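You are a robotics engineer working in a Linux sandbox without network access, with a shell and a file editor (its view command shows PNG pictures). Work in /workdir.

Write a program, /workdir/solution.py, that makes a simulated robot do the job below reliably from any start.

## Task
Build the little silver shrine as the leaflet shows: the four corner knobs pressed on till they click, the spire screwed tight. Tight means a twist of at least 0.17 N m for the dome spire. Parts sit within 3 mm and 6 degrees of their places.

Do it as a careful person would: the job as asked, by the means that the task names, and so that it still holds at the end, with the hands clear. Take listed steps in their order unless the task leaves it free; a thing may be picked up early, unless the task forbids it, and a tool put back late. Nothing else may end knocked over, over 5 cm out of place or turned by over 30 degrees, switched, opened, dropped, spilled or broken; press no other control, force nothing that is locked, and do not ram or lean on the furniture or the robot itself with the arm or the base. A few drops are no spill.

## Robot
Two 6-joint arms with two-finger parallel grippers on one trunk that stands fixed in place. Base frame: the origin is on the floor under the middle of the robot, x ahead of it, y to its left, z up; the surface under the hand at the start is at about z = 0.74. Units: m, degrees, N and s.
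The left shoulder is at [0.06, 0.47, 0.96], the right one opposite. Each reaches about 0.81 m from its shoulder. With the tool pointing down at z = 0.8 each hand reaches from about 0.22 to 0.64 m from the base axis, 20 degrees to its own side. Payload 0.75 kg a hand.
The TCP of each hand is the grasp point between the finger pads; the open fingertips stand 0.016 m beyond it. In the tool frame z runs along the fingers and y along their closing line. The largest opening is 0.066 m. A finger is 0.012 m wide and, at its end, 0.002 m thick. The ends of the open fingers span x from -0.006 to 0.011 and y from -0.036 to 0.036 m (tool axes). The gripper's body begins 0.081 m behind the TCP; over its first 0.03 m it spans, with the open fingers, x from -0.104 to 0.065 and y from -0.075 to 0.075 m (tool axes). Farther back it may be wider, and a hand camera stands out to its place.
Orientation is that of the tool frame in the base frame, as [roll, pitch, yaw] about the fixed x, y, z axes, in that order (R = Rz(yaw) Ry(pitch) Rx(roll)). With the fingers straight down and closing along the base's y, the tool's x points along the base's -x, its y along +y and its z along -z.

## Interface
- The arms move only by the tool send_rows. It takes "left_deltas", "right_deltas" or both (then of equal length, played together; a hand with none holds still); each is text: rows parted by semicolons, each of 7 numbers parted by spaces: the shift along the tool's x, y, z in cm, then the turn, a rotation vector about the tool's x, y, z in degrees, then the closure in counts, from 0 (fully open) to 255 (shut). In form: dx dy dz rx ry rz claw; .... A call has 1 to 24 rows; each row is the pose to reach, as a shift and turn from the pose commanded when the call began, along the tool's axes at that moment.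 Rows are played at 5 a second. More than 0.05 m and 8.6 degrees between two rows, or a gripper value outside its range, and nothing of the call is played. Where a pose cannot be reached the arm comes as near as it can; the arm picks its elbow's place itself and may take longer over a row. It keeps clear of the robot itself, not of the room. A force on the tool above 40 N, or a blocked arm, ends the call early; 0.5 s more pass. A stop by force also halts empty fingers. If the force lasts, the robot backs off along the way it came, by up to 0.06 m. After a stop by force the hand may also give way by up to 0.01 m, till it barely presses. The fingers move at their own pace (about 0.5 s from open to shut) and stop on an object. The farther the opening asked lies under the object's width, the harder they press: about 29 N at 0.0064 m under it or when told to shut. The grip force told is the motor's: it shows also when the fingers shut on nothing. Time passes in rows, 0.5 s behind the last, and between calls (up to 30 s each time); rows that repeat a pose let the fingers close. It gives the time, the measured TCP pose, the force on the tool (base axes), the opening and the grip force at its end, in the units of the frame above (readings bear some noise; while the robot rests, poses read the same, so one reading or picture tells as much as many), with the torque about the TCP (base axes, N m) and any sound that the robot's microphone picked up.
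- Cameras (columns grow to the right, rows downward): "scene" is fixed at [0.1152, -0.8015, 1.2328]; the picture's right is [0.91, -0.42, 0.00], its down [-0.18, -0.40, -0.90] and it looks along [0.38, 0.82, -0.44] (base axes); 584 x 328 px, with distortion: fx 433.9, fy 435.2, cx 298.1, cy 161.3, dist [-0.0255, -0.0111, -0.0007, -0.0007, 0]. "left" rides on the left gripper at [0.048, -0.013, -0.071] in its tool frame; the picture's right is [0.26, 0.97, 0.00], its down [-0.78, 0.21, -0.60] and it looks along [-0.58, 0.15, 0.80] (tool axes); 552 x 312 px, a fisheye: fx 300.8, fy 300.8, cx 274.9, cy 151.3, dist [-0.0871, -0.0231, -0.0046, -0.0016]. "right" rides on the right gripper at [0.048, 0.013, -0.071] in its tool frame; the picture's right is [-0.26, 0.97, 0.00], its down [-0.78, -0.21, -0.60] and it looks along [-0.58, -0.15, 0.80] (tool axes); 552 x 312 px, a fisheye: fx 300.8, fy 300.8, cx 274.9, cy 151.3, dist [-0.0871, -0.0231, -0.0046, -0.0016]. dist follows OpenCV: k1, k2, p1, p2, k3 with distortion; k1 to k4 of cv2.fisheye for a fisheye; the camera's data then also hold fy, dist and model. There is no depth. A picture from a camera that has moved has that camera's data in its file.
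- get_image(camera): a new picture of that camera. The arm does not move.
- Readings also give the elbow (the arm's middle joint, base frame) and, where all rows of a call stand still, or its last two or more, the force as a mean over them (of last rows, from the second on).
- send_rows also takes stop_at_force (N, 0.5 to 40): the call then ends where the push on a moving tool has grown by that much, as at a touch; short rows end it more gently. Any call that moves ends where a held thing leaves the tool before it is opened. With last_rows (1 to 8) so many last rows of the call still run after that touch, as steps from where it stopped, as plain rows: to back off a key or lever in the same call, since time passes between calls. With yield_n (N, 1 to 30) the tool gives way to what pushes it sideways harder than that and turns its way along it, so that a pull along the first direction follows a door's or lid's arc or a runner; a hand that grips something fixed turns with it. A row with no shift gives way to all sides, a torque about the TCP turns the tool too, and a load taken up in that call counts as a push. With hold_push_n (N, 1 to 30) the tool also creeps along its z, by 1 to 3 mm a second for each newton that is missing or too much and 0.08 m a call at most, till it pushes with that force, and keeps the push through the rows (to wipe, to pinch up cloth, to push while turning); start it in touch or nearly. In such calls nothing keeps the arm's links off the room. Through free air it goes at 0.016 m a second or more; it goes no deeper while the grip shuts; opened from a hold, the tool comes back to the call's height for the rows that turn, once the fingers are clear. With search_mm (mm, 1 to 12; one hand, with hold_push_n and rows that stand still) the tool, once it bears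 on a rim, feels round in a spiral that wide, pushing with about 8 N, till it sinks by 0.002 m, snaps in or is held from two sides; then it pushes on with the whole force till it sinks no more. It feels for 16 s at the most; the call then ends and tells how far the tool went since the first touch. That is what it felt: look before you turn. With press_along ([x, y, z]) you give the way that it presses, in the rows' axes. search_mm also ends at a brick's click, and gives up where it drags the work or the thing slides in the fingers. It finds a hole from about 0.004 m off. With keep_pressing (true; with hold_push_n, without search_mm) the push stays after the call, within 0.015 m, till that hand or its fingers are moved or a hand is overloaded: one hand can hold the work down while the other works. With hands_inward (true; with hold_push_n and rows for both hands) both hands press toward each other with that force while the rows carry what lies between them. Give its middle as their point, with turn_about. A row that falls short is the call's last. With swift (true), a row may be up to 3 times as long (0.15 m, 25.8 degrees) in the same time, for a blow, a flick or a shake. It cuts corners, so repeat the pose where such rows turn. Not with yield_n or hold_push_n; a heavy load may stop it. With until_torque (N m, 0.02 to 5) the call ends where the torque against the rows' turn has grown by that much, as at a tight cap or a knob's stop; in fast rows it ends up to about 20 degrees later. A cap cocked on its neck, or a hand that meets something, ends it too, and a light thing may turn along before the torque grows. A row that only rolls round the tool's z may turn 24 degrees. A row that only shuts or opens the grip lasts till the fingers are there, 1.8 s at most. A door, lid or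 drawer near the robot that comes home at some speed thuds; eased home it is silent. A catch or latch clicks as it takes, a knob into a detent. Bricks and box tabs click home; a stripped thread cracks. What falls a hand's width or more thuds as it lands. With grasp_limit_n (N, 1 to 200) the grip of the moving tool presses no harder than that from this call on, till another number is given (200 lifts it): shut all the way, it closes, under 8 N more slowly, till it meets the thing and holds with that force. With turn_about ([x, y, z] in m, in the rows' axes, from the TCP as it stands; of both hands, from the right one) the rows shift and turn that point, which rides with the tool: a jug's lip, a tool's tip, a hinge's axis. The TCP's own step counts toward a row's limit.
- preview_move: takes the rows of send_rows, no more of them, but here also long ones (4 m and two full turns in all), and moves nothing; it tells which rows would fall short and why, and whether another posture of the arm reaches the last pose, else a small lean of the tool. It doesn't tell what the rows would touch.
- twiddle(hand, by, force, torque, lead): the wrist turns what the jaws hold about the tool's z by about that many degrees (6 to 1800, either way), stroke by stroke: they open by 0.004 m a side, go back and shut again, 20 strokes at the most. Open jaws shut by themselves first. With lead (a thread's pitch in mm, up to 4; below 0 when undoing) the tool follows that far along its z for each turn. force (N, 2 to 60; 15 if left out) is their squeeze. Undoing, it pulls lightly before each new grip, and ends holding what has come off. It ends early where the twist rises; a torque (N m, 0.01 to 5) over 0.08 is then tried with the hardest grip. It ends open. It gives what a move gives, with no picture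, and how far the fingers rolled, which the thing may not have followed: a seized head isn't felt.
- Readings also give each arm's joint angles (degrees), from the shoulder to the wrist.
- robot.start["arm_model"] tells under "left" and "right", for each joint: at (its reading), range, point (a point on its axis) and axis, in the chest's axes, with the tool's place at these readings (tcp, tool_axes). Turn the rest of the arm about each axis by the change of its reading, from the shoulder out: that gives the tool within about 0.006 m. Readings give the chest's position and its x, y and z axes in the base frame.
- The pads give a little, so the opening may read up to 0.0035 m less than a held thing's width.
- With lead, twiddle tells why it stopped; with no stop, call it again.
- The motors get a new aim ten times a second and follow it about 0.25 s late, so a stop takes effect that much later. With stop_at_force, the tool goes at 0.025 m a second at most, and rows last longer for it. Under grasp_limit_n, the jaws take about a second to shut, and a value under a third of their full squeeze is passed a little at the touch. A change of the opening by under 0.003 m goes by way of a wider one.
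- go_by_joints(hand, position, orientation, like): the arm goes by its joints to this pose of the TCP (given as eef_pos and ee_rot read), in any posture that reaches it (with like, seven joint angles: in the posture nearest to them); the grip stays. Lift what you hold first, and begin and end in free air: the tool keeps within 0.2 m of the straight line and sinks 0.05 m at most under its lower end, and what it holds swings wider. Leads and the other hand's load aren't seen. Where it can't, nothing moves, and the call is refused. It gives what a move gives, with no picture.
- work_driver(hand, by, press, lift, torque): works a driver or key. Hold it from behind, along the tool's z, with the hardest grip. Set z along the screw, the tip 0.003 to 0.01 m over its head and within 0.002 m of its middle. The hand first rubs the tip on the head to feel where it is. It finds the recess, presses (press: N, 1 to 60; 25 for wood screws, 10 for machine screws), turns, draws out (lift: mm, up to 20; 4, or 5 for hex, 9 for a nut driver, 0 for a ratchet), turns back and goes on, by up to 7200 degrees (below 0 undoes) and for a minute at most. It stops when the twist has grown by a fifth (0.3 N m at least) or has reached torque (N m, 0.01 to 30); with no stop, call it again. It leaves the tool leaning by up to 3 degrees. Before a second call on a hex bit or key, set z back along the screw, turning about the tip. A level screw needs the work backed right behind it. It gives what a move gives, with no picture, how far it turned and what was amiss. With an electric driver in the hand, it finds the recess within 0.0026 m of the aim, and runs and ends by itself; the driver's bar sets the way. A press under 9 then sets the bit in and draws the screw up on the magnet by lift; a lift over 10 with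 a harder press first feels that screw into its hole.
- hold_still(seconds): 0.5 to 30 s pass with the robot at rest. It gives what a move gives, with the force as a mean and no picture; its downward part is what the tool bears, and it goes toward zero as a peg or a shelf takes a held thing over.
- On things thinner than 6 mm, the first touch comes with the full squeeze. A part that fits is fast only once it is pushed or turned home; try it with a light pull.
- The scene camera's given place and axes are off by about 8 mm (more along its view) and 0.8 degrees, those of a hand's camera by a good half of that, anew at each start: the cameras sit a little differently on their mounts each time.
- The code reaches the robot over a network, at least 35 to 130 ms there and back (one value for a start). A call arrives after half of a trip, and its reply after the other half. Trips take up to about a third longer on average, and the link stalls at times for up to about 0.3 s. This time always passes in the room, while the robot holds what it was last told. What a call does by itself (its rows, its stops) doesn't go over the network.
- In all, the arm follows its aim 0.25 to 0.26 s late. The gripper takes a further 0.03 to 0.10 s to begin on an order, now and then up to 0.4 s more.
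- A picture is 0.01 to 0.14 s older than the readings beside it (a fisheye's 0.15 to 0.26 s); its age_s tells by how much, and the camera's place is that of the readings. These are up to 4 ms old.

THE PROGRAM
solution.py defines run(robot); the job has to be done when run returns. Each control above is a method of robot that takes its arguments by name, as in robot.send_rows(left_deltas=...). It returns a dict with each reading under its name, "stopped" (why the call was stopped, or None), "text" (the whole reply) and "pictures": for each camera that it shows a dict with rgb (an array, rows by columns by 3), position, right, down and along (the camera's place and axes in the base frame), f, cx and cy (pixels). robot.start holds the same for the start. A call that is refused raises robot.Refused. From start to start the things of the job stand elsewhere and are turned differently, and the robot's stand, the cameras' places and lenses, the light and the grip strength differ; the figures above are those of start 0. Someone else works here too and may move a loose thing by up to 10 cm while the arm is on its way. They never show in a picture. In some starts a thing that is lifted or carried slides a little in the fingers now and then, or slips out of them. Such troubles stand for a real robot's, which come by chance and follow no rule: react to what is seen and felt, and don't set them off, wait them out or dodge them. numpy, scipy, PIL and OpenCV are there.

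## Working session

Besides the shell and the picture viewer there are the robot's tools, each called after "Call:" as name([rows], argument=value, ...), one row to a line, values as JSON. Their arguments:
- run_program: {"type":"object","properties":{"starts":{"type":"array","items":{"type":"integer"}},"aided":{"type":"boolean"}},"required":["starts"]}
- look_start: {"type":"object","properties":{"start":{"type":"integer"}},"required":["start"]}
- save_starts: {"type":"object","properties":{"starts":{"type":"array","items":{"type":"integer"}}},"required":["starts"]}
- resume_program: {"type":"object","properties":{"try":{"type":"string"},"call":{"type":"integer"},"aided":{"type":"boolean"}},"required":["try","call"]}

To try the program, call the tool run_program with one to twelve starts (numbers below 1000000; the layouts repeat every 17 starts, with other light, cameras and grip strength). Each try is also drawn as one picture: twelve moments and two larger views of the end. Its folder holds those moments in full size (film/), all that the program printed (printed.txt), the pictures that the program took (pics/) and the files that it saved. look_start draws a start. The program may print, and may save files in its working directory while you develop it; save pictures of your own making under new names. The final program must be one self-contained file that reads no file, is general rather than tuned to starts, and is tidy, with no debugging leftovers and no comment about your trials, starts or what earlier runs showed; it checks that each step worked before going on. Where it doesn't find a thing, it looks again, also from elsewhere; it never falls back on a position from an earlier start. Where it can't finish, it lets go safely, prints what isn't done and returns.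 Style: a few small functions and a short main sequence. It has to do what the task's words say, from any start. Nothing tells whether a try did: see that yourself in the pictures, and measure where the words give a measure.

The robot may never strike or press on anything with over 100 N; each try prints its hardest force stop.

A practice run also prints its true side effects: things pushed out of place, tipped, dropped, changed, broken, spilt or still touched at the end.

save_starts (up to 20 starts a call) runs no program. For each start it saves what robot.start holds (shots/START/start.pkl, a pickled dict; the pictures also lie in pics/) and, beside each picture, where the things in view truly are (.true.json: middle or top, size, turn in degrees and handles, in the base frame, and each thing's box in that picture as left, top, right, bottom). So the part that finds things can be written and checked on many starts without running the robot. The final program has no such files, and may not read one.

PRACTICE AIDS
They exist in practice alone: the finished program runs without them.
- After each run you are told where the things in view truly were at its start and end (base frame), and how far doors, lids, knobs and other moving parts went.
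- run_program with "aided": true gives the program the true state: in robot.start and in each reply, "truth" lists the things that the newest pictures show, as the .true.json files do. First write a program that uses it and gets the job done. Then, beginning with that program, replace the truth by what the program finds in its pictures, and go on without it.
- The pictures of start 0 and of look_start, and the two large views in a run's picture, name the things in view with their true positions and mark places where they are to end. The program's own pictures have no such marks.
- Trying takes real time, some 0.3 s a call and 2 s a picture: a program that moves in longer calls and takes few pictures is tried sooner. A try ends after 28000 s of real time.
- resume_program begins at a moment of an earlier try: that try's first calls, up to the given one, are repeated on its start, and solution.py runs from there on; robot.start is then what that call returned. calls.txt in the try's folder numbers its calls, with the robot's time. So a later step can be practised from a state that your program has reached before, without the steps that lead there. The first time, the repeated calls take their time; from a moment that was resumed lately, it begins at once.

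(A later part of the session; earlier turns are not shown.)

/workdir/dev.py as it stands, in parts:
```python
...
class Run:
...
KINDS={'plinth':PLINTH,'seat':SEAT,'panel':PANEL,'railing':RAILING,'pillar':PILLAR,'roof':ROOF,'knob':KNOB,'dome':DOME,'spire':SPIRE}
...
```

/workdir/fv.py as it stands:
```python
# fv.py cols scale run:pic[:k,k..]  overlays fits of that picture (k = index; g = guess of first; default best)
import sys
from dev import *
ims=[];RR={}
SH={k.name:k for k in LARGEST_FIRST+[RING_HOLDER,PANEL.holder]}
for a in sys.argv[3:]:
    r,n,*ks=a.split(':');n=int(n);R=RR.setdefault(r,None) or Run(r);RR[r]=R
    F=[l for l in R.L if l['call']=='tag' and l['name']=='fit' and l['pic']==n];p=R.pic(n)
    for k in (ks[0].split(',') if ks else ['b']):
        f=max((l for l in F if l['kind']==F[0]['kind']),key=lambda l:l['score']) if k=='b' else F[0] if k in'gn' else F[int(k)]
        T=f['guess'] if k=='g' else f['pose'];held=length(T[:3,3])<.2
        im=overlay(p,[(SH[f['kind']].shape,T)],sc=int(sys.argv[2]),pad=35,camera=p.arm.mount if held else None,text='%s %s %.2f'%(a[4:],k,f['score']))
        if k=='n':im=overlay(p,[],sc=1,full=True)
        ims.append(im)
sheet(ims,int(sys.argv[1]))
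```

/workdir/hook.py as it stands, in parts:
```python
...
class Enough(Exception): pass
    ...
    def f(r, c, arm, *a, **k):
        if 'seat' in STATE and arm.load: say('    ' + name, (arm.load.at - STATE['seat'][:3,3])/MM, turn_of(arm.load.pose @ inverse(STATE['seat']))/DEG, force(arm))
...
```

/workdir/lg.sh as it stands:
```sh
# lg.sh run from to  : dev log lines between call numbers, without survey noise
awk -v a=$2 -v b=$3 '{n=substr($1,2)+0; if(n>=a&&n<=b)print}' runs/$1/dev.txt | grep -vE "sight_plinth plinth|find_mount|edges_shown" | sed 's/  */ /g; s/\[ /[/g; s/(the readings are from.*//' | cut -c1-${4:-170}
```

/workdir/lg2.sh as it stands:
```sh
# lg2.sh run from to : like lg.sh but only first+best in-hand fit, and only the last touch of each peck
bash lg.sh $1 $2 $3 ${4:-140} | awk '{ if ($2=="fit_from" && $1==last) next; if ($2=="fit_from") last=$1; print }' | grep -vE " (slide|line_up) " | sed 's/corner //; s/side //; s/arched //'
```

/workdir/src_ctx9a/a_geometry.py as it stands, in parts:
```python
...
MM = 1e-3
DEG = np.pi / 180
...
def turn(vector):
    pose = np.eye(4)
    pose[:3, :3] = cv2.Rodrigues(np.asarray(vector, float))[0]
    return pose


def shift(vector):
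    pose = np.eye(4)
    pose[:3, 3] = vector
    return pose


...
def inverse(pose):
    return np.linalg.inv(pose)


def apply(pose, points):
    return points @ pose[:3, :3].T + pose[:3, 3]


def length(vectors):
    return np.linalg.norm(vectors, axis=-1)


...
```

```bash
cd /workdir; for r in 016_start12 016_start16 016_start15 016_start3; do echo $r; grep -E "== knob|== corner|regrip|shut|held at|heard" runs/$r/dev.txt | awk '/== corner|regrip/{p=1} p' | sed 's/  */ /g; s/\[ /[/g' | cut -c1-110 | awk '/== dome/{exit} {print}' | awk '{ if ($2=="held" && last=="held") next; last=$2; print }' | head -32; done
```

```text
016_start12
[330] == corner knob right onto roof from [357. -518. 740.] to [495. -109. 881.] cost 6.7 skew 0 lean 8/8 t=53
[338] shut 14.2 [3.12 -0.18 0.48 -0.18 -0.04 -0.03] [3.5 -0.8 0.4]
[341] held at [4.91 -0.4 10.03] open 14.2
[353] # send_rows None ['heard: snap']
[360] == corner knob right onto roof from [346. -255. 752.] to [404. -88. 880.] cost 5.8 skew 0 lean 0/0 t=591
[407] == corner knob right onto roof from [602. -240. 752.] to [404. -88. 880.] cost 7.3 skew 0 lean 8/8 t=680
[421] shut 14.5 [1.69 0.67 -1.15 -0.48 -0.35 -0.67] [-1.6 -1.6 0. ]
[424] held at [3.56 -0.1 7.44] open 14.5
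[434] # send_rows None ['heard: snap']
[438] == corner knob right onto roof from [398. -231. 752.] to [478. -183. 881.] cost 8.0 skew 0 lean 16/16 t=
[448] shut 14.6 [0.62 0.86 0.09 -0.42 0.66 -0.73] [-2.4 -1.3 0. ]
[451] held at [1.97 -0.05 8.84] open 14.6
[502] # send_rows None ['heard: pop']
[506] held at [2.31 -0.22 8.58] open 14.5
[553] == regrip corner knob
[566] shut 15.1 [0.28 2.11 1.05 -0.54 0.06 -0.05] [-0.7 0.1 0.3]
[572] == regrip corner knob
[584] shut 14.7 [0.82 0.46 0.68 -1.46 0.54 -0.26] [0.1 0.2 -1. ]
[585] # send_rows None ['heard: snap']
[588] == corner knob right onto roof from [328. -446. 752.] to [479. -180. 882.] cost 5.9 skew 0 lean 0/0 t=98
[600] shut 14.5 [1.01 2.7 0.13 -0.55 0.67 -1.95] [-2.8 -1.9 0.2]
[603] held at [4.98 -0.37 9.93] open 14.5
[614] # send_rows None ['heard: snap']
[621] == corner knob right onto roof from [291. -237. 740.] to [387. -160. 880.] cost 11.0 skew 0 lean 0/0 t=1
[631] shut 13.8 [2.72 4.74 6.43 -0.45 -0.31 -1.1 ] [-0.9 -0.7 -0.5]
[634] held at [5.68 -0.19 18.67] open 13.8
[643] # send_rows None ['heard: snap']
[657] shut 55.7 [1.89 -0.74 0.24 0.2 0.12 0.17] [1. -0.2 0.4]
[660] held at [3.06 0.28 7.99] open 55.7
[681] shut 53.9 [1.68 2.02 0.65 -0.94 0.13 -0.3 ] [-1.9 -2.7 0.5]
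[684] held at [5.55 -0.12 14.36] open 53.9
[725] shut 23.9 [2.76 4.7 0.6 -0.87 -0.19 0.14] [1.5 0.4 -0.1]
016_start16
[454] == corner knob right onto roof from [535. -244. 752.] to [458. -180. 881.] cost 5.9 skew 0 lean 0/0 t=77
[463] shut 14.3 [0.82 1.42 -0.69 0.13 -0.31 -0.14] [5.6 2.5 0.4]
[466] held at [3.15 -0.17 9.89] open 14.3
[477] # send_rows None ['heard: snap']
[485] == corner knob right onto roof from [518. -356. 752.] to [392. -114. 882.] cost 6.0 skew 0 lean 0/0 t=82
[497] shut 14.9 [1.17 -0.03 0.7 -0.29 0.16 -0.05] [1.1 0.3 -0.5]
[500] held at [2.73 -0.2 10.34] open 14.9
[512] # send_rows None ['heard: snap']
[516] == corner knob right onto roof from [526. -322. 752.] to [407. -233. 879.] cost 5.5 skew 0 lean 0/0 t=87
[528] shut 14.5 [2.38 1.57 2.06 0.45 -0.02 0.23] [-4.3 -1.4 -0.3]
[531] held at [5.01 -0.02 12.08] open 14.5
[542] # send_rows None ['heard: snap']
[548] == corner knob right onto roof from [290. -404. 740.] to [341. -166. 882.] cost 9.3 skew 0 lean 0/0 t=92
[556] shut 13.2 [6.99 2.07 6.08 0.31 -0.45 0.35] [-1.2 -1.8 6.1]
[559] held at [9.12 -0.1 18.71] open 13.2
[572] # send_rows None ['heard: snap']
[583] shut 55.7 [0.89 1.75 0.56 0.31 0.34 0. ] [-1.9 -3.3 0.3]
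[586] held at [5.46 0.03 9.4 ] open 55.7
[624] shut 23.1 [1.54 -0.95 -1.41 0.29 0.45 0.17] [1. -1.2 -0.1]
[627] held at [3.69 0.27 7.42] open 23.1
[649] shut 24.0 [-1.47 -1.72 -2.75 -0.74 1.02 0.06] [-4. -6.4 -0.5]
[652] held at [-0.61 -0.36 10.57] open 24.0
016_start15
[425] == corner knob right onto roof from [526. -412. 752.] to [491. -152. 883.] cost 6.1 skew 0 lean 0/0 t=68
[434] shut 14.6 [2.1 -0.12 0.9 -0.26 0.15 0.05] [1. 0.6 -0.3]
[437] held at [3.77 -0.24 9.95] open 14.6
[446] # send_rows None ['heard: snap']
[453] == corner knob right onto roof from [418. -568. 740.] to [509. -224. 883.] cost 5.8 skew 0 lean 0/0 t=73
[462] shut 14.6 [-0.16 0.35 -1.06 -0.16 0.92 0.02] [0. 0.3 0.2]
[465] held at [1.79 -0.28 8.27] open 14.6
[474] # send_rows None ['heard: snap']
[479] == corner knob right onto roof from [336. -351. 752.] to [399. -172. 881.] cost 5.5 skew 0 lean 0/0 t=78
[490] shut 14.5 [0.99 0.55 0.79 -1.06 0.13 -0.62] [-1.8 -1.8 0.6]
[493] held at [2.9 -0.24 10.07] open 14.5
[502] # send_rows None ['heard: snap']
[506] == corner knob right onto roof from [307. -278. 752.] to [418. -246. 883.] cost 6.9 skew 0 lean 0/0 t=82
[515] shut 13.7 [0.19 0.75 -0.91 -1.35 0.22 -0.77] [-0.1 -1.9 -0.3]
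[518] held at [2.24 -0.3 8.3 ] open 13.7
[527] # send_rows None ['heard: snap']
[545] shut 54.3 [1.15 1.85 -0.42 -0.58 -0.15 -0.18] [-1.7 -2.3 0.1]
[548] held at [4.8 0. 8.6] open 54.3
[583] shut 23.2 [0.75 -0.42 -0.19 0.58 0.56 0.04] [-1.4 0.5 0.6]
[586] held at [2.33 0.38 8.75] open 23.2
[605] shut 24.0 [-0.31 0.31 -0.51 -0.79 0.19 -0.45] [-2.1 -2.6 0. ]
[608] held at [2.77 -0.17 10.94] open 24.0
[632] shut 23.8 [0.42 0.23 0.59 -0.93 0.38 -0.1 ] [-2.9 -1.6 0.5]
016_start3
[383] == corner knob right onto roof from [390. -520. 740.] to [484. -103. 882.] cost 6.7 skew 0 lean 8/8 t=66
[395] shut 14.9 [0.14 -0.15 0.24 0.42 1.66 -0.04] [-1.2 0. -0.2]
[398] held at [1.77 -0.21 10.12] open 14.9
[427] # send_rows None ['heard: snap']
[428] # send_rows None ['heard: pop']
[431] == corner knob right onto roof from [324. -218. 752.] to [409. -105. 882.] cost 6.5 skew 0 lean 8/8 t=74
[445] shut 14.2 [-0.19 2.2 -0.01 0.01 0.53 -0.53] [-1.4 -1.9 0.3]
[448] held at [2.22 -0.3 8.46] open 14.2
[462] # send_rows None ['heard: snap']
[463] # send_rows None ['heard: pop']
[466] == corner knob right onto roof from [643. -402. 740.] to [484. -197. 881.] cost 6.5 skew 0 lean 8/8 t=80
[478] shut 14.7 [-2.58 -0.41 -2.87 -0.23 0.41 0.32] [6.6 0.7 -0.4]
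[481] held at [-0.8 -0.17 7.24] open 14.7
[508] # send_rows None ['heard: snap']
[509] # send_rows None ['heard: pop']
[512] == corner knob right onto roof from [334. -143. 752.] to [414. -197. 882.] cost 7.0 skew 0 lean 8/8 t=87
[524] shut 14.9 [-0.56 3.24 0.66 -1.48 1.54 -0.48] [-1.8 -3.6 0. ]
[527] held at [3.84 -0.2 9.93] open 14.9
[539] # send_rows None ['heard: snap']
[544] == regrip corner knob
[556] shut 13.9 [-2.6 0.59 -4.56 -1.05 1.85 -0.91] [4.4 3.1 0.9]
[557] # send_rows None ['heard: snap']
[560] == regrip corner knob
[569] shut 14.7 [-2.45 1.59 -0.05 -0.25 0.6 -0.21] [0.6 -0.8 0. ]
[570] # send_rows None ['heard: snap']
[573] == regrip corner knob
[585] shut 14.8 [-0.55 -0.02 -1.36 0.11 0.37 0.05] [5.5 4.4 3.4]
[591] == regrip corner knob
[602] shut 14.9 [-0.9 0.32 0.82 0.02 0.28 -0.14] [6.3 4.5 1. ]
[603] # send_rows None ['heard: snap']
[619] shut 55.6 [-2.2 2.02 -1.47 -0.11 0.07 -0.48] [3.6 11.3 -0.3]
[622] held at [0.64 0.11 8.43] open 55.6
```

```bash
cd /workdir; cat st1.py; OMP_NUM_THREADS=1 python3 st1.py 016 | cut -c1-260
```

```text
import sys,re,glob,numpy as np
rows={}
for f in sorted(glob.glob('runs/%s_*/dev.txt'%sys.argv[1])):
    kind=None;seq=[]
    for l in open(f):
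        m=re.search(r'== (?:\w+ )?(\w+) (right|left) (onto|down)',l)
        if m:kind=m.group(1)
        m=re.match(r'\[(\d+)\]\s+(start|line_up|dip|feel_down|slide|lean) \[([^\]]*)\] \[([^\]]*)\]',l)
        if m:
            if m.group(2)=='start':seq=[]
            seq.append((m.group(2),np.array(m.group(3).split(),float),np.array(m.group(4).split(),float)))
        m=re.match(r'\[(\d+)\]\s+sink (\w+)',l)
        if m:
            ns=sum(s[0]=='dip' for s in seq)
            rows.setdefault(kind,[]).append('%s/%s:%d(%.0f %.0f %.1f)%s'%(f.split('start')[1][:-8],m.group(1),ns,*seq[-1][1],'' if m.group(2)=='True' else 'FAIL'))
for k,v in rows.items():
    print(k,' '.join(v))
seat 12/75:1(1 0 -0.6) 14/76:1(0 -0 -0.2) 15/94:1(-0 1 -0.3) 16/90:1(-1 -0 -0.4) 2/86:1(0 -0 -0.1) 3/76:1(-0 -0 -0.4) 4/80:1(0 0 0.5) 5/78:1(3 -1 2.2) 6/94:1(-0 -0 1.2) 7/78:1(0 1 -0.9)
panel 12/113:2(1 3 2.1) 14/107:1(-2 -1 -0.1) 15/120:1(-1 1 0.2) 16/119:1(1 1 2.2) 2/113:1(-1 -1 -0.2) 3/107:1(-1 -1 -0.3) 4/107:1(-4 -2 -8.8)FAIL 4/121:1(-5 -2 -9.0)FAIL 4/133:1(-5 -2 -9.4)FAIL 4/155:2(4 -0 3.4) 4/227:1(-6 -5 -7.7)FAIL 4/239:1(1 -0 4.2) 5/106:
railing 12/149:1(-0 1 3.0) 12/177:1(-1 1 1.2) 14/138:1(1 0 -0.8) 14/172:1(0 -1 -0.1) 15/177:5(-2 -4 -5.3) 15/232:7(3 -0 17.2)FAIL 15/244:1(-1 2 1.6) 16/147:1(-1 -1 -0.6) 16/211:7(2 2 10.5)FAIL 16/226:1(1 1 2.7) 2/147:1(0 2 -2.1) 2/186:2(1 -0 4.9) 3/140:1(0 1 2
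pillar 12/206:1(-0 -0 -0.7) 12/234:1(0 -0 0.5) 12/266:1(-0 0 -1.2) 12/293:1(-0 -0 0.8) 14/201:1(0 -1 -1.3) 14/227:1(-1 -0 -0.3) 14/256:1(-1 -0 0.2) 14/285:1(-1 -1 -1.0) 15/277:1(-1 -0 0.8) 15/305:1(-0 0 -0.5) 15/355:4(0 1 0.4) 15/386:1(-0 -0 0.3) 16/256:1(-2 -
roof 12/326:1(1 0 2.4) 14/316:1(-0 -1 -0.5) 15/421:1(-1 2 1.7) 16/450:1(0 0 0.3) 2/337:1(-1 -0 0.3) 3/379:1(-1 -0 1.1) 5/346:1(1 1 1.3) 6/524:4(4 2 4.4) 7/333:1(-0 1 2.1)
knob 12/353:1(-1 0 -2.3) 12/434:1(-1 0 -0.8) 12/466:1(0 -1 0.7) 12/483:1(2 2 2.7) 12/498:1(1 -0 1.4) 12/614:1(-1 -1 -1.8) 12/644:1(0 -0 1.8) 14/348:1(2 1 -0.9) 14/378:1(1 0 -0.3) 14/447:7(1 -4 -1.2) 15/447:1(-1 -1 -1.4) 15/475:1(0 -0 -0.7) 15/502:1(0 0 -0.7) 1
dome 12/705:1(-0 1 0.1) 15/566:1(-0 0 -0.2) 16/605:1(-0 1 0.1) 3/643:1(-1 -0 0.3)
spire 12/738:1(2 1 -0.6) 15/616:1(-0 1 0.0) 16/659:1(1 -0 -1.5) 3/668:1(0 -0 -0.1)
```

```bash
cd /workdir; OMP_NUM_THREADS=1 python3 st1.py 016 | grep -E "^(knob|railing|panel)"; bash lg2.sh 016_start6 94 345 | cut -c1-120 | grep -vE " dip |held at" | head -120
```

```text
panel 12/113:2(1 3 2.1) 14/107:1(-2 -1 -0.1) 15/120:1(-1 1 0.2) 16/119:1(1 1 2.2) 2/113:1(-1 -1 -0.2) 3/107:1(-1 -1 -0.3) 4/107:1(-4 -2 -8.8)FAIL 4/121:1(-5 -2 -9.0)FAIL 4/133:1(-5 -2 -9.4)FAIL 4/155:2(4 -0 3.4) 4/227:1(-6 -5 -7.7)FAIL 4/239:1(1 -0 4.2) 5/106:1(1 0 -0.0) 6/172:7(6 -1 0.8) 7/103:1(-0 1 1.0)
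railing 12/149:1(-0 1 3.0) 12/177:1(-1 1 1.2) 14/138:1(1 0 -0.8) 14/172:1(0 -1 -0.1) 15/177:5(-2 -4 -5.3) 15/232:7(3 -0 17.2)FAIL 15/244:1(-1 2 1.6) 16/147:1(-1 -1 -0.6) 16/211:7(2 2 10.5)FAIL 16/226:1(1 1 2.7) 2/147:1(0 2 -2.1) 2/186:2(1 -0 4.9) 3/140:1(0 1 2.7) 3/173:1(-0 -0 3.1) 5/135:1(-2 -1 -4.3) 5/166:1(0 0 1.5) 6/227:4(2 4 1.3) 6/261:1(-0 -1 3.0) 7/133:1(0 -1 2.1) 7/163:1(1 -0 3.2)
knob 12/353:1(-1 0 -2.3) 12/434:1(-1 0 -0.8) 12/466:1(0 -1 0.7) 12/483:1(2 2 2.7) 12/498:1(1 -0 1.4) 12/614:1(-1 -1 -1.8) 12/644:1(0 -0 1.8) 14/348:1(2 1 -0.9) 14/378:1(1 0 -0.3) 14/447:7(1 -4 -1.2) 15/447:1(-1 -1 -1.4) 15/475:1(0 -0 -0.7) 15/502:1(0 0 -0.7) 15/527:1(-0 -0 -0.2) 16/478:1(0 -0 -0.1) 16/512:1(0 -1 -1.0) 16/542:1(-0 1 -1.4) 16/572:1(-1 0 -1.1) 2/398:7(1 -0 7.6)FAIL 2/411:1(0 1 -1.3) 2/426:1(-3 -1 -2.6) 2/582:1(3 0 0.1) 2/607:3(-6 1 -1.8) 2/636:1(-1 -0 -0.3) 2/666:1(-1 -1 -1.0) 2/694:1(-2 0 -0.4) 3/413:2(-1 1 -0.3) 3/426:1(-2 1 -1.6) 3/462:1(-0 1 -0.7) 3/492:1(0 1 -1.6) 3/505:1(-1 -0 -1.5) 3/540:1(-1 1 -0.7) 5/374:1(-0 0 -1.4) 5/409:1(0 -1 -1.2) 5/438:1(-2 2 -0.1) 5/453:1(-2 3 -1.1) 5/466:1(-1 1 1.8) 5/617:1(0 1 -0.7) 6/549:1(-2 -3 -6.1) 6/564:1(-2 -1 -6.3) 6/580:1(-6 -4 -3.0)FAIL 6/664:1(-5 -3 -7.5)FAIL 6/675:1(-4 -4 -6.8)FAIL 6/688:1(-1 -2 -7.3)FAIL 7/361:1(1 -0 0.4) 7/389:1(0 -0 -1.5) 7/420:1(-0 0 -0.2)
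[94] lean [-0.07 -0.35 1.2 ] [-0.41 0.27 0.17] [0. -0.6 8.2]
[94] sink True
[98] see_base plinth 0.69 0.63 [0.51 0.08 0.16 0.12 -0.13 0.07]
[98] see_built lotus seat 0.81 1.00 [0.3 0.32 0.49 -0.31 0.7 0.26]
[98] seated [0.467, -0.184, 0.786] TRUE [0.463, -0.178, 0.786] y83.0 t0 TRUE [0.463, -0.173, 0.771] y-175.0 t0
[98] == panel right onto plinth from [620. -297. 752.] to [471. -228. 777.] cost 5.3 skew 0 lean 16/16 t=213 cpu 0
[101] fit_from panel 0.77 0.63 [-2.05 -2.24 -0.18 0.11 0.08 -0.66]
[101] loose [0.619, -0.299, 0.795] TRUE [0.615, -0.29, 0.796] y-90.0 t0
[109] shut 2.7 [0.21 -1.16 -1.18 -0.37 0.59 -0.28] [13. 1.9 2.7]
[111] heave [1.54 0.49 21.88 -0.11 0.39 0.18] [-10.4 -2.2 -1.7] open 2.7
[111] lifted [1.29 -0.22 21.9 -0.48 0.89 -0.12]
[112] fit_from panel 0.74 0.46 [-0.82 -0.3 -0.13 0.21 -1.14 0.29]
[114] fit_from panel 0.38 0.45 [-0.51 -0.07 -0.1 0.02 -0.54 0.25]
[114] see_base plinth 0.76 0.43 [0.5 0.46 -1.51 0.09 -0.2 -0.04]
[116] fit_from panel 0.35 0.45 [-0.55 -0.04 -0.14 -0.05 -0.6 0.22]
[116] see_base plinth 0.73 0.40 [-0.7 -0.55 -0.17 0.16 -0.09 0.03]
[116] start [-1.04 0.45 23.47] [-0.23 -0.26 -0.37] [-4. -1.5 -1.7]
[124] feel_down [1.99 0.2 12.29] [-0.5 -0.18 -0.53] [-4.9 -2.8 12.9]
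[130] feel_down [5.57 0.2 8.76] [0.26 -0.48 -0.25] [9.8 2.7 12.5]
[131] feel_down [7.53 -0.28 7.43] [0.37 -0.67 -0.37] [-0.9 -2.1 13.3]
[140] feel_down [-0.46 0.03 8.03] [-0.34 0.06 -0.05] [8.5 1.6 11.7]
[146] feel_down [2.19 2.06 14.9 ] [0.09 0.21 0.09] [1.5 -0.6 15.3]
[152] feel_down [-1.28 -0.97 7.43] [-0.09 0.4 0.04] [11.7 5.8 13. ]
[158] feel_down [-1.39 -0.51 6.8 ] [-0.69 0.83 -0.21] [-0.1 -1. 6.6]
[160] feel_down [0.99 -0.15 5.42] [-0.44 0.24 -0.34] [8.4 2.6 11.5]
[167] feel_down [-0.63 -0.84 5.85] [-0.24 0.9 0.13] [2.9 0.4 10.2]
[169] feel_down [1.66 0.02 4.27] [0. 0.32 0.11] [4.5 1.2 11.4]
[170] feel_down [4.01 0.06 2.51] [0.23 -0.07 -0.02] [6.4 1.9 13.4]
[171] feel_down [5.67 -0.31 1.08] [0.36 -0.35 -0.13] [8.2 1.8 12.9]
[172] lean [6.07 -0.59 0.77] [0.37 -0.46 -0.22] [1.4 0.5 8.9]
[172] sink True
[176] see_base plinth 0.76 0.47 [0.58 0.24 -0.1 -0.15 0.16 -0.06]
[176] see_built panel 0.46 0.70 [0.8 -2.08 -0.12 -1.38 0.26 -1.45]
[176] seated [0.472, -0.227, 0.819] TRUE [0.48, -0.221, 0.818] y6.0 t61 TRUE [0.462, -0.173, 0.771] y-175.0 t0
[176] == railing right onto plinth from [646. -40. 752.] to [418. -192. 776.] cost 74.1 skew -22 lean 43/43 t=316 cpu 1
[178] fit_from railing 0.94 0.62 [0.88 -5.26 -0.95 0.16 0.33 -1.16]
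[178] loose [0.647, -0.046, 0.774] TRUE [0.64, -0.035, 0.775] y-90.0 t0
[186] shut 6.6 [-1.15 0.04 1.39 -0.55 0.55 -0.11] [6.3 2.4 -0.4]
[188] heave [1.92 2.1 24.67 -0.32 1.11 1.16] [8. 3.2 -0.4] open 2.5
[188] lifted [9.79 1.04 26.34 -1.4 -14.7 -13.46]
[189] fit_from railing 0.43 0.56 [0.2 0.08 -0.33 -0.27 0.36 -0.26]
[193] fit_from railing 0.60 0.55 [-0.38 -0.06 -0.15 -0.08 -0.21 0.17]
[193] see_base plinth 0.65 0.38 [-1.59 0.62 0.4 0.79 0.84 0.38]
[195] fit_from railing 0.74 0.55 [0.19 -0.11 0.04 -0.01 -0.21 0.15]
[195] see_base plinth 0.61 0.40 [-0.15 0.02 -0.11 0.22 0.24 -0.01]
[195] start [-0.36 -1.49 18.23] [-0.5 -0.04 -0.15] [4. 5.4 -2.4]
[198] feel_down [0.28 -1.38 13.02] [-1.17 -0.28 -0.2 ] [-8.7 -10.5 11.1]
[206] feel_down [2.35 -1.66 8.53] [-0.37 0.32 -0.13] [-8. -10.3 9.6]
[214] feel_down [-1.63 -1.17 12.72] [-0.56 -0.18 -0.26] [-8.3 -10.9 10. ]
[224] feel_down [1.86 0.22 5.06] [-1.1 -0.6 -0.72] [-6.3 -7.5 11. ]
[226] feel_down [2.04 3.12 1.84] [-0.36 -0.81 -0.6 ] [1.5 4.2 7.6]
[227] lean [1.84 3.56 1.29] [-0.26 -0.8 -0.6 ] [-0.3 0.3 10. ]
[227] sink True
[231] see_base plinth 0.71 0.64 [0.19 -0.36 -1.05 0.35 0.95 0.12]
[231] see_built railing 0.62 0.56 [2.65 0.22 0.32 -0.14 0.59 0.7 ]
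[231] seated [0.418, -0.192, 0.798] TRUE [0.414, -0.18, 0.805] y96.0 t24 TRUE [0.462, -0.173, 0.771] y-175.0 t0
[231] == railing right onto plinth from [636. -393. 752.] to [517. -183. 774.] cost 8.6 skew 0 lean 0/0 t=396 cpu 0
[234] fit_from railing 0.69 0.73 [-3.8 -1.26 0.41 0.07 0.08 -0.64]
[234] loose [0.632, -0.394, 0.775] TRUE [0.63, -0.385, 0.775] y-90.0 t0
[243] shut 2.7 [0.92 0.71 1.84 -0.02 0.22 0.15] [-3.6 -0.5 0.8]
[245] heave [2.34 -0.01 24.73 -0.04 0.09 -0.14] [-1.2 -0.1 0.3] open 2.3
[245] lifted [2.82 0.12 26.7 -0.06 0.42 0.01]
[246] fit_from railing 0.74 0.43 [0.7 0.08 0.61 0.46 0.41 0.39]
[249] fit_from railing 0.39 0.43 [-0.07 0.02 0.02 -0. 0.31 -0.28]
[249] see_base plinth 0.65 0.37 [1.03 -0.7 1.84 -0.11 -0.05 -0.33]
[251] fit_from railing 0.49 0.43 [0.36 0.02 0.01 0. 0.58 0.05]
[251] see_base plinth 0.69 0.33 [-0.21 -0.17 -0.13 0.04 0.13 -0.06]
[251] start [0.8 -0.79 21.41] [-0.64 -0.13 0.07] [-3. -1.1 -1.7]
[259] feel_down [-0.8 -1.12 3.4 ] [-1.19 0.78 0.77] [-2.2 -2.3 8.3]
[260] feel_down [-0.35 -0.75 3.19] [-1.09 0.69 0.87] [-2.7 -2.5 9.3]
[261] lean [-0.09 -0.83 3. ] [-1.08 0.59 0.87] [-0.5 -0.6 11. ]
[261] sink True
[265] see_base plinth 0.64 0.41 [0.37 0.09 0.32 -0.2 -0.17 -0.09]
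[265] see_built railing 0.57 0.71 [1.38 0.03 -0.09 0.05 -0.96 -0.17]
[265] seated [0.518, -0.184, 0.8] TRUE [0.513, -0.177, 0.799] y96.0 t0 TRUE [0.462, -0.173, 0.771] y-175.0 t0
[265] == pillar right onto plinth from [499. -356. 752.] to [512. -148. 777.] cost 1.3 skew 0 lean 0/0 t=449 cpu 2
[267] fit_from pillar 0.91 0.90 [0.13 -1.38 -1.17 0.21 0.19 -0.49]
[267] loose [0.499, -0.357, 0.808] TRUE [0.495, -0.35, 0.81] y-90.0 t0
[277] shut 13.2 [0.89 -0.01 0.06 -0.37 1.5 0.13] [-2.8 -0.5 0.4]
[279] lifted [-1.04 -0.95 24.55 -0.35 1.4 0.04]
[280] fit_from pillar 0.73 0.49 [0.25 0.52 -1.03 -0.56 -0.59 -0.02]
[283] fit_from pillar 0.56 0.49 [-0.26 0.15 -0.08 -0.07 -0.23 0.01]
[283] see_base plinth 0.74 0.61 [-0.22 0.74 -0.49 -0.14 0.33 0.31]
[285] fit_from pillar 0.54 0.49 [-0.08 -0.29 0.16 0.19 0.07 0.03]
[285] see_base plinth 0.79 0.59 [0.03 -0.15 -0.06 0.11 0.1 -0.11]
[285] start [-1.45 0.63 22.12] [-0.07 0.06 0.17] [0. -0.5 -1.4]
[294] feel_down [-0.5 -0.24 0.16] [-0.67 0.6 0.07] [3.4 2. 6.8]
[295] lean [-0.6 -0.24 0.06] [-0.67 0.6 0.07] [-4.4 -3.2 8.9]
[295] sink True
[299] see_base plinth 0.77 0.68 [0.13 0.32 -0.09 -0.01 0.07 0.16]
[299] see_built pillar 0.64 0.90 [-0.61 -0.86 -1.21 0.82 0.1 -0.18]
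[299] seated [0.511, -0.146, 0.833] TRUE [0.507, -0.141, 0.834] y140.0 t0 TRUE [0.462, -0.173, 0.771] y-175.0 t0
[299] == pillar right onto plinth from [430. -296. 752.] to [518. -220. 776.] cost 0.5 skew 0 lean 0/0 t=501 cpu 1
[302] fit_from pillar 0.86 1.00 [-1.78 -0.16 0.32 0.08 0.98 -0.26]
[302] loose [0.429, -0.296, 0.809] TRUE [0.425, -0.29, 0.81] y-90.0 t0
[309] shut 13.9 [-0.87 0.08 0.78 -0.52 1.43 0.62] [0. 0.1 0.5]
[311] lifted [-2.44 -1.55 25.19 -0.69 1.46 0.51]
[312] fit_from pillar 0.74 0.50 [-2.39 -0.45 -0.63 0.24 -1.17 0.01]
[315] fit_from pillar 0.58 0.50 [-0.14 -0.29 -0.24 0.15 -0.12 0.01]
[315] see_base plinth 0.74 0.58 [0.27 -0.04 0.39 0.55 0.39 -0.32]
[317] fit_from pillar 0.55 0.50 [0.18 0.11 0.06 -0.06 0.11 -0.02]
[317] see_base plinth 0.79 0.58 [0.05 -0.45 0.17 -0.02 -0.08 0.08]
[317] start [-1.01 5.44 23.07] [0.47 0.05 0.29] [-1. 1.5 -1.4]
[324] feel_down [-1.25 5.44 10.88] [2.34 1.22 -1.23] [-4.6 -3. 8.7]
[332] feel_down [2. 4.4 10.53] [1.5 0.56 -0.18] [1.9 0.6 13.4]
[337] feel_down [-2.36 2.7 10.66] [0.1 0.59 0.08] [-1.5 -0.1 9.5]
[345] feel_down [1.19 3.82 10.53] [0.04 0.5 0.15] [-0.5 -0.5 13.3]
```

```bash
cd /workdir; export OMP_NUM_THREADS=1; python3 fv.py 3 3 016_start6:112:0 016_start6:116:0 016_start6:176:1 016_start6:189:0 016_start6:195:0 016_start6:231:1
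```

```text
(no output)
```

View /workdir/v/a.png

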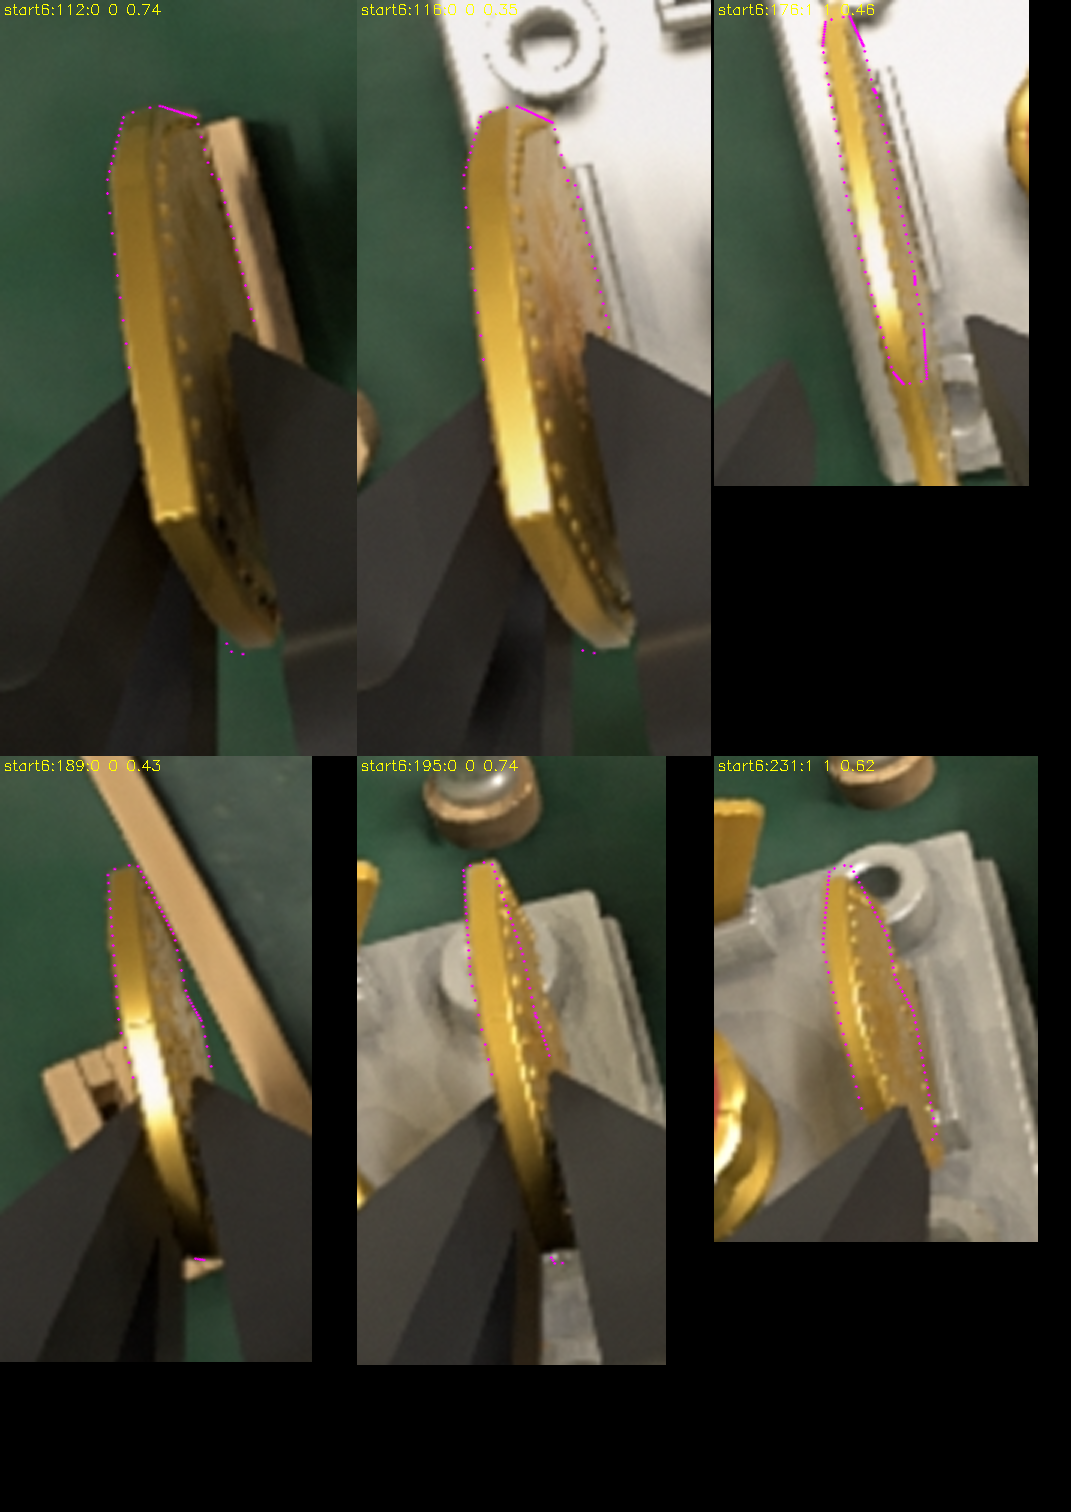

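```bash
cd /workdir; bash lg.sh 016_start6 116 131 | grep -v fit_from; echo; bash lg.sh 016_start6 195 206 | grep -v fit_from;  echo; bash lg.sh 016_start12 97 113 | grep -v fit_from; echo; bash lg.sh 016_start2 168 186 | grep -v fit_from
```

```text
[116] held at [3.68 -0.09 9.13] open 2.7
[116] see_base plinth 0.73 0.40 [-0.7 -0.55 -0.17 0.16 -0.09 0.03]
[116] start [-1.04 0.45 23.47] [-0.23 -0.26 -0.37] [-4. -1.5 -1.7]
[121] line_up [4.28 2.4 26.64] [0.13 -1.23 -0.36] [4.2 1.8 -1.1]
[122] dip [-0.08 0.36 13.73] [-0.63 0.11 -0.32] [1.2 0. 7.1]
[124] feel_down [1.99 0.2 12.29] [-0.5 -0.18 -0.53] [-4.9 -2.8 12.9]
[125] slide [1.18 0.92 19.62] [0.11 0. -0.01] [2.9 1. -0.3]
[127] line_up [4.44 1.61 22.23] [0.33 -0.48 -0.08] [-5.2 -3. -3.2]
[128] dip [1.44 -0.17 12.28] [-0.21 0.48 -0.11] [-2.6 -0.7 6.6]
[130] feel_down [5.57 0.2 8.76] [0.26 -0.48 -0.25] [9.8 2.7 12.5]
[131] feel_down [7.53 -0.28 7.43] [0.37 -0.67 -0.37] [-0.9 -2.1 13.3]

[195] held at [3.73 -1.04 14.61] open 2.5
[195] see_base plinth 0.61 0.40 [-0.15 0.02 -0.11 0.22 0.24 -0.01]
[195] start [-0.36 -1.49 18.23] [-0.5 -0.04 -0.15] [4. 5.4 -2.4]
[196] line_up [2.24 2.54 22.33] [0.39 -0.71 -0.34] [-6.9 -8.3 0.3]
[197] dip [-0.35 -1.26 13.17] [-0.9 -0.05 -0.23] [0.9 1.9 6.4]
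[198] feel_down [0.28 -1.38 13.02] [-1.17 -0.28 -0.2 ] [-8.7 -10.5 11.1]
[199] slide [0.52 -0.55 17.04] [-0.05 0.17 0.11] [7.9 8.9 -2.7]
[203] line_up [4.03 2.27 20.59] [0.92 -0.29 -0.22] [-6.1 -7.9 -0.2]
[204] dip [1.62 -2.21 9.38] [-0.49 0.43 -0.08] [-5.7 -7.6 2.5]
[206] feel_down [2.35 -1.66 8.53] [-0.37 0.32 -0.13] [-8. -10.3 9.6]

[98] held at [2.68 0.62 7.98] open 2.8
[98] see_base plinth 0.72 0.33 [-0.18 -0.7 0.56 -0.13 -0.07 -0.04]
[98] start [-0.72 0.66 20.24] [-0.26 0.14 -0.19] [-5.4 -5.4 -2.3]
[102] line_up [2.75 2.51 24.97] [0.17 -0.26 -0.33] [-3.8 -3.9 -1.8]
[103] dip [0.29 0.21 11.61] [-0.75 0.66 -0.31] [-6.1 -5.4 4. ]
[104] feel_down [0.52 0.51 11.41] [-0.65 0.64 -0.31] [-2.6 -1.6 10.3]
[105] slide [1.58 0.11 16.71] [-0.05 -0.03 0.18] [0.5 0.8 -3.3]
[107] line_up [3.17 1.78 20.17] [0.19 -0.29 0.12] [-5.5 -5.4 -2.8]
[108] dip [0.75 1.32 10.56] [-0.38 0.35 0.26] [-0.8 -1.9 2. ]
[111] feel_down [1.2 2.36 2.53] [-0.33 0.22 0.1 ] [2. 3.2 9.1]
[112] feel_down [1.3 2.46 2.53] [-0.33 0.22 0.1 ] [-0.5 -0.3 9.7]
[113] lean [1.01 2.65 2.13] [-0.34 0.22 0.1 ] [-4.3 -5.3 9.1]
[113] sink True

[169] held at [1.11 -0.16 11.4 ] open 2.4
[169] see_base plinth 0.59 0.31 [0.08 0.19 0.74 0.09 0.16 -0.16]
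[169] start [0.07 -1.95 22.05] [-0.26 0.1 0.13] [-6.5 -3.8 -2.2]
[174] line_up [4.45 3.28 28.38] [0.26 -0.37 0.63] [-2.6 -3.4 -1.7]
[175] dip [1.83 2.04 17.74] [-0.48 0.59 0.53] [-7.5 -5.8 9.7]
[176] feel_down [2.96 2.5 17.62] [-0.37 0.4 0.53] [-2.6 -1.8 16.6]
[179] line_up [3.01 0.69 18.43] [-0.28 0.6 0.13] [-2.1 -1.5 -2.6]
[180] dip [0.63 -0.79 9.9 ] [-0.81 1.38 0.03] [-4.2 -4.2 1.4]
[183] feel_down [1.4 -0.41 5.08] [-0.81 1.38 0.03] [-3.4 -1.7 11.3]
[185] feel_down [1.4 -0.04 4.87] [-0.71 1.38 0.03] [-8.6 -4.6 16.1]
[186] lean [1.13 -0.11 4.89] [-0.82 1.48 0.13] [-8.9 -4.7 10.3]
[186] sink True
```

```bash
cd /workdir; cat > st4.py <<'E'
# believed vs true offset of a held plate's centre from its seat at the last picture before sinking (slot frame)
import sys,glob
from dev import *
for d in sorted(glob.glob('runs/%s_*'%sys.argv[1])):
    R=Run(d[5:]);L=R.L;lines=open(d+'/dev.txt').read().split('\n')
    starts=[int(l[1:l.index(']')]) for l in lines if '   start ' in l]
    for n in starts:
        F=[l for l in L if l['call']=='tag' and l['name']=='fit' and l['pic']==n]
        if not F or F[0]['kind'] not in sys.argv[2:] and F[0]['kind'].split()[-1] not in sys.argv[2:]:continue
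        kind=KINDS[F[0]['kind'].split()[-1]];B=[f for f in F if f['who']=='see_base']
        if not B:continue
        l=[x for x in lines if x.startswith('[%d]'%n) and '   start ' in x][0];off=np.array(l.split('[')[2].split(']')[0].split(),float);rot=np.array(l.split('[')[3].split(']')[0].split(),float)*DEG
        mid=kind.high[2]/2;off=off+np.cross(rot,mid*Z)/MM
        T=R.P[n]['reply']['truth'];pl=[t for t in T if t['name'].endswith('plinth')]
        if not pl:continue
        pl=pl[0];P=shift(pl['centre'])@turn(pl['yaw']*DEG*Z)@shift([0,.009,-.019])
        t=max((t for t in T if KINDS.get(t['name'].split()[-1]) is kind),key=lambda t:t['centre'][2]-length(np.subtract(t['centre'][:2],pl['centre'][:2])))
        seat=min((P@p for p in kind.places),key=lambda s:length(s[:2,3]-t['centre'][:2]))
        true=(apply(inverse(seat),np.array(t['centre']))-mid*Z)/MM;bel=seat[:3,:3].T@off
        print(d[9:],n,kind.name[-6:],'true',true.round(1),'t%d'%t['tilt'],'err',(true-bel).round(1),'scores %.2f %.2f'%(F[0]['score'],B[0]['score']),len(F)-1)
E
OMP_NUM_THREADS=1 python3 st4.py 016 panel railing | sed 's/  */ /g'
```

```text
start12 98 panel true [-0.8 -1. 21.5] t1 err [-0. -1.7 1.3] scores 0.22 0.72 8
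start12 138 ailing true [ 1.3 -1.4 19.3] t1 err [-0.7 -0.3 -3.9] scores 0.43 0.60 8
start12 168 ailing true [-0.7 0.6 20.3] t4 err [-0.7 -0.6 -0.9] scores 0.17 0.74 8
start14 98 panel true [-1.6 1.4 23.5] t3 err [-1. 1. 0.1] scores 0.40 0.73 8
start14 130 ailing true [-1. 1.3 22.3] t0 err [-1.1 0.4 0.4] scores 0.51 0.64 8
start14 162 ailing true [-0.8 -1.7 19.3] t0 err [ 0.5 0.1 -0.9] scores 0.24 0.64 8
start15 114 panel true [-0.3 -0.5 21.5] t1 err [ 0.2 -0.6 -0.6] scores 0.25 0.80 8
start15 144 ailing true [-0.7 0.5 22.3] t1 err [ 2.4 -2.2 4.9] scores 0.34 0.71 8
start15 197 ailing true [-5.4 1.7 15.3] t10 err [-3.3 0.3 -7.3] scores 0.46 0.76 8
start15 236 ailing true [-1. -1.5 18.3] t1 err [-1.7 0.9 -2.7] scores 0.32 0.75 8
start16 111 panel true [ 0.1 -0.2 20.5] t0 err [ 0.8 0.4 -2.2] scores 0.33 0.61 8
start16 139 ailing true [-1.4 -1.1 22.3] t4 err [-1. -0.7 0.5] scores 0.51 0.59 8
start16 169 ailing true [-1. 0.8 18.3] t1 err [ 2.3 0.4 -4.8] scores 0.28 0.62 8
start16 215 ailing true [ 0.3 -2.1 19.3] t3 err [-0.2 0.5 -2.2] scores 0.27 0.65 8
start2 106 panel true [ 0. 0. 21.5] t1 err [-0.4 0. -0.3] scores 0.34 0.75 8
start2 137 ailing true [ 0. -3. 32.3] t2 err [-0.8 -3. 9.4] scores 0.58 0.67 1
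start2 169 ailing true [ 0. -1. 17.3] t2 err [-0.1 0.8 -4.7] scores 0.18 0.59 8
start3 99 panel true [-2. 0. 19.5] t2 err [-1.2 0.5 0.2] scores 0.36 0.78 8
start3 133 ailing true [ 0. 0. 31.3] t2 err [ 0.6 -1.6 9.3] scores 0.62 0.68 1
start3 162 ailing true [-1. -0. 18.3] t0 err [ 0.3 0.9 -3.7] scores 0.08 0.71 8
start4 99 panel true [ 1. -1. 26.5] t2 err [ 3.1 -3.8 8.5] scores 0.43 0.70 8
start4 111 panel true [ 3. -3. 28.5] t5 err [ 3.2 -3.5 8.7] scores 0.71 0.60 1
start4 125 panel true [ 4. -3. 28.5] t5 err [ 3.5 -3.5 9.7] scores 0.68 0.62 1
start4 139 panel true [199. 11. 7.5] t5 err [199.2 11.8 -15.4] scores 0.30 0.89 8
start4 218 panel true [ 2. -4. 29.5] t3 err [ 1.6 -2.7 7.5] scores 0.68 0.68 1
start4 231 panel true [ 2. -4. 31.5] t3 err [ 1.5 -3.2 8.7] scores 0.71 0.70 1
start5 97 panel true [-0.3 1. 20.5] t1 err [-0.4 0.1 -0.4] scores 0.41 0.80 8
start5 128 ailing true [-0.9 -3.3 33.3] t4 err [-0.7 -1.2 10.1] scores 0.50 0.77 8
start5 156 ailing true [-0.3 -0.3 19.3] t0 err [-0.4 -0.3 -1.5] scores 0.32 0.74 8
start6 116 panel true [ 3.2 -1.1 21.5] t2 err [ 2. -0.4 -2. ] scores 0.35 0.73 8
start6 195 ailing true [-0.4 -0.9 19.3] t12 err [-1.7 -0.5 1.1] scores 0.74 0.61 1
start6 251 ailing true [-0.5 1.5 18.3] t1 err [-1.1 0.8 -3.1] scores 0.49 0.69 8
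start7 97 panel true [-0.8 0.2 20.5] t1 err [-0.4 -0.4 -0.6] scores 0.25 0.74 8
start7 125 ailing true [ 2.4 -1.3 19.3] t2 err [ 2.2 -0.5 -3.1] scores 0.15 0.63 8
start7 155 ailing true [ 0.8 -0.1 18.3] t0 err [ 0.9 -0.3 -3.3] scores 0.26 0.64 8
```

```bash
cd /workdir; bash lg.sh 016_start2 117 151 | cut -c1-130; python3 - <<'E'
import pickle
L=pickle.load(open('runs/016_start2/log.pkl','rb'))
for l in L:
    if l['call']=='get_image' and 117<l['n']<152: print(l['n'],[(t['centre'],t['yaw'],t['tilt']) for t in l['reply']['truth'] if 'railing' in t['name']])
E
```

```text
[117] see_base plinth 0.67 0.35 [0.36 -0.7 0.07 -0.19 -0.34 -0.16]
[117] see_built arched panel 0.48 0.73 [0.26 -0.19 0.01 0.12 0.08 -1.05]
[117] seated [0.485, -0.152, 0.82] TRUE [0.485, -0.15, 0.82] y-90.0 t0 TRUE [0.436, -0.15, 0.771] y-90.0 t0
[117] == side railing right onto plinth from [592. -34. 752.] to [445. -103. 776.] cost 39.5 skew -6 lean 43/43 t=242 cpu 1
[120] fit_from side railing 0.73 0.54 [-1.35 -4.26 -0.55 0.05 -0.12 -1.07]
[120] loose [0.591, -0.039, 0.774] TRUE [0.59, -0.035, 0.775] y-90.0 t0
[128] shut 2.7 [-1.38 0.76 -0.14 -0.01 -0.27 0.66] [-8.2 -5.1 -0.2]
[130] heave [2.78 1.83 24.55 0.02 0.66 0.89] [-1. -1.8 0.3] open 2.3
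[130] lifted [4.08 2.58 24.78 -0.01 -4.07 -2.52]
[131] fit_from side railing 0.44 0.54 [-0.23 -0.24 -0.07 0.21 -0.08 -0.1 ]
[131] fit_from side railing 0.44 0.54 [-0.74 -0.23 -0.19 0.61 -1.63 -0.51]
[131] fit_from side railing 0.46 0.54 [-2.97 -0.05 -0.32 0.64 -2.06 -0.08]
[131] fit_from side railing 0.52 0.54 [2.13 -2.55 -0.05 2.34 0.5 1.28]
[131] fit_from side railing 0.57 0.52 [2.36 -2.69 -0.64 2.35 1.09 0.23]
[131] fit_from side railing 0.66 0.49 [2.89 -2.84 -1.14 2.16 1.76 -0.53]
[131] fit_from side railing 0.44 0.54 [1.88 -1.11 0.03 1.38 0.99 0.43]
[131] fit_from side railing 0.38 0.53 [-1.76 -0.8 -0.54 0.68 -1.49 0.7 ]
[131] held at [-3.71 -1.99 20.28] open 2.3
[135] fit_from side railing 0.62 0.49 [-0.49 -0.15 -0.24 0.01 -0.45 0.07]
[135] held at [-4. -2.12 20.13] open 2.3
[135] see_base plinth 0.67 0.43 [-1.41 1.62 0.73 0.23 -0. 0.25]
[137] fit_from side railing 0.58 0.49 [-0.13 -0.13 -0.08 0.02 -0.36 0.21]
[137] held at [-3.98 -2.2 20.12] open 2.3
[137] see_base plinth 0.67 0.43 [-0.14 0.06 -0.2 -0.12 0.04 -0.03]
[137] start [0.74 0.18 22.95] [0.37 0.14 -0.45] [2.4 3.7 -1.1]
[141] line_up [2.51 3.45 26.89] [0.97 -0.04 -0.72] [3.2 3.9 -1.5]
[142] dip [-0.23 -0.14 11.3 ] [-0.41 0.82 -0.62] [0.1 1.5 1.6]
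[145] feel_down [0.65 0.7 3.22] [-0.24 0.5 -0.48] [1. 1.3 5.9]
[146] feel_down [1.32 1.8 2.69] [-0.23 0.3 -0.17] [-2.3 -3. 5.3]
[147] lean [0. 1.93 -2.06] [-0.63 0.69 0.29] [3.2 3.7 3. ]
[147] sink True
[151] see_base plinth 0.73 0.51 [0.17 0.02 0.41 0.25 -0.15 -0.19]
[151] see_built side railing 0.47 0.75 [-0.15 0.65 -0.08 -0.46 0.01 -0.01]
[151] seated [0.444, -0.101, 0.8] TRUE [0.445, -0.1, 0.799] y180.0 t0 TRUE [0.436, -0.15, 0.771] y-90.0 t0
[151] == side railing right onto plinth from [582. -387. 752.] to [444. -201. 777.] cost 4.3 skew 0 lean 0/0 t=302 cpu 0
120 [([0.58, -0.385, 0.775], -90.0, 0), ([0.59, -0.035, 0.775], -90.0, 0)]
131 [([0.58, -0.385, 0.775], -90.0, 0), ([0.592, -0.033, 0.8], -93.0, 4)]
135 [([0.58, -0.385, 0.775], -90.0, 0), ([0.445, -0.103, 0.847], 178.0, 2)]
137 [([0.58, -0.385, 0.775], -90.0, 0), ([0.445, -0.103, 0.832], 178.0, 2)]
151 [([0.58, -0.385, 0.775], -90.0, 0), ([0.445, -0.1, 0.799], 180.0, 0)]
```

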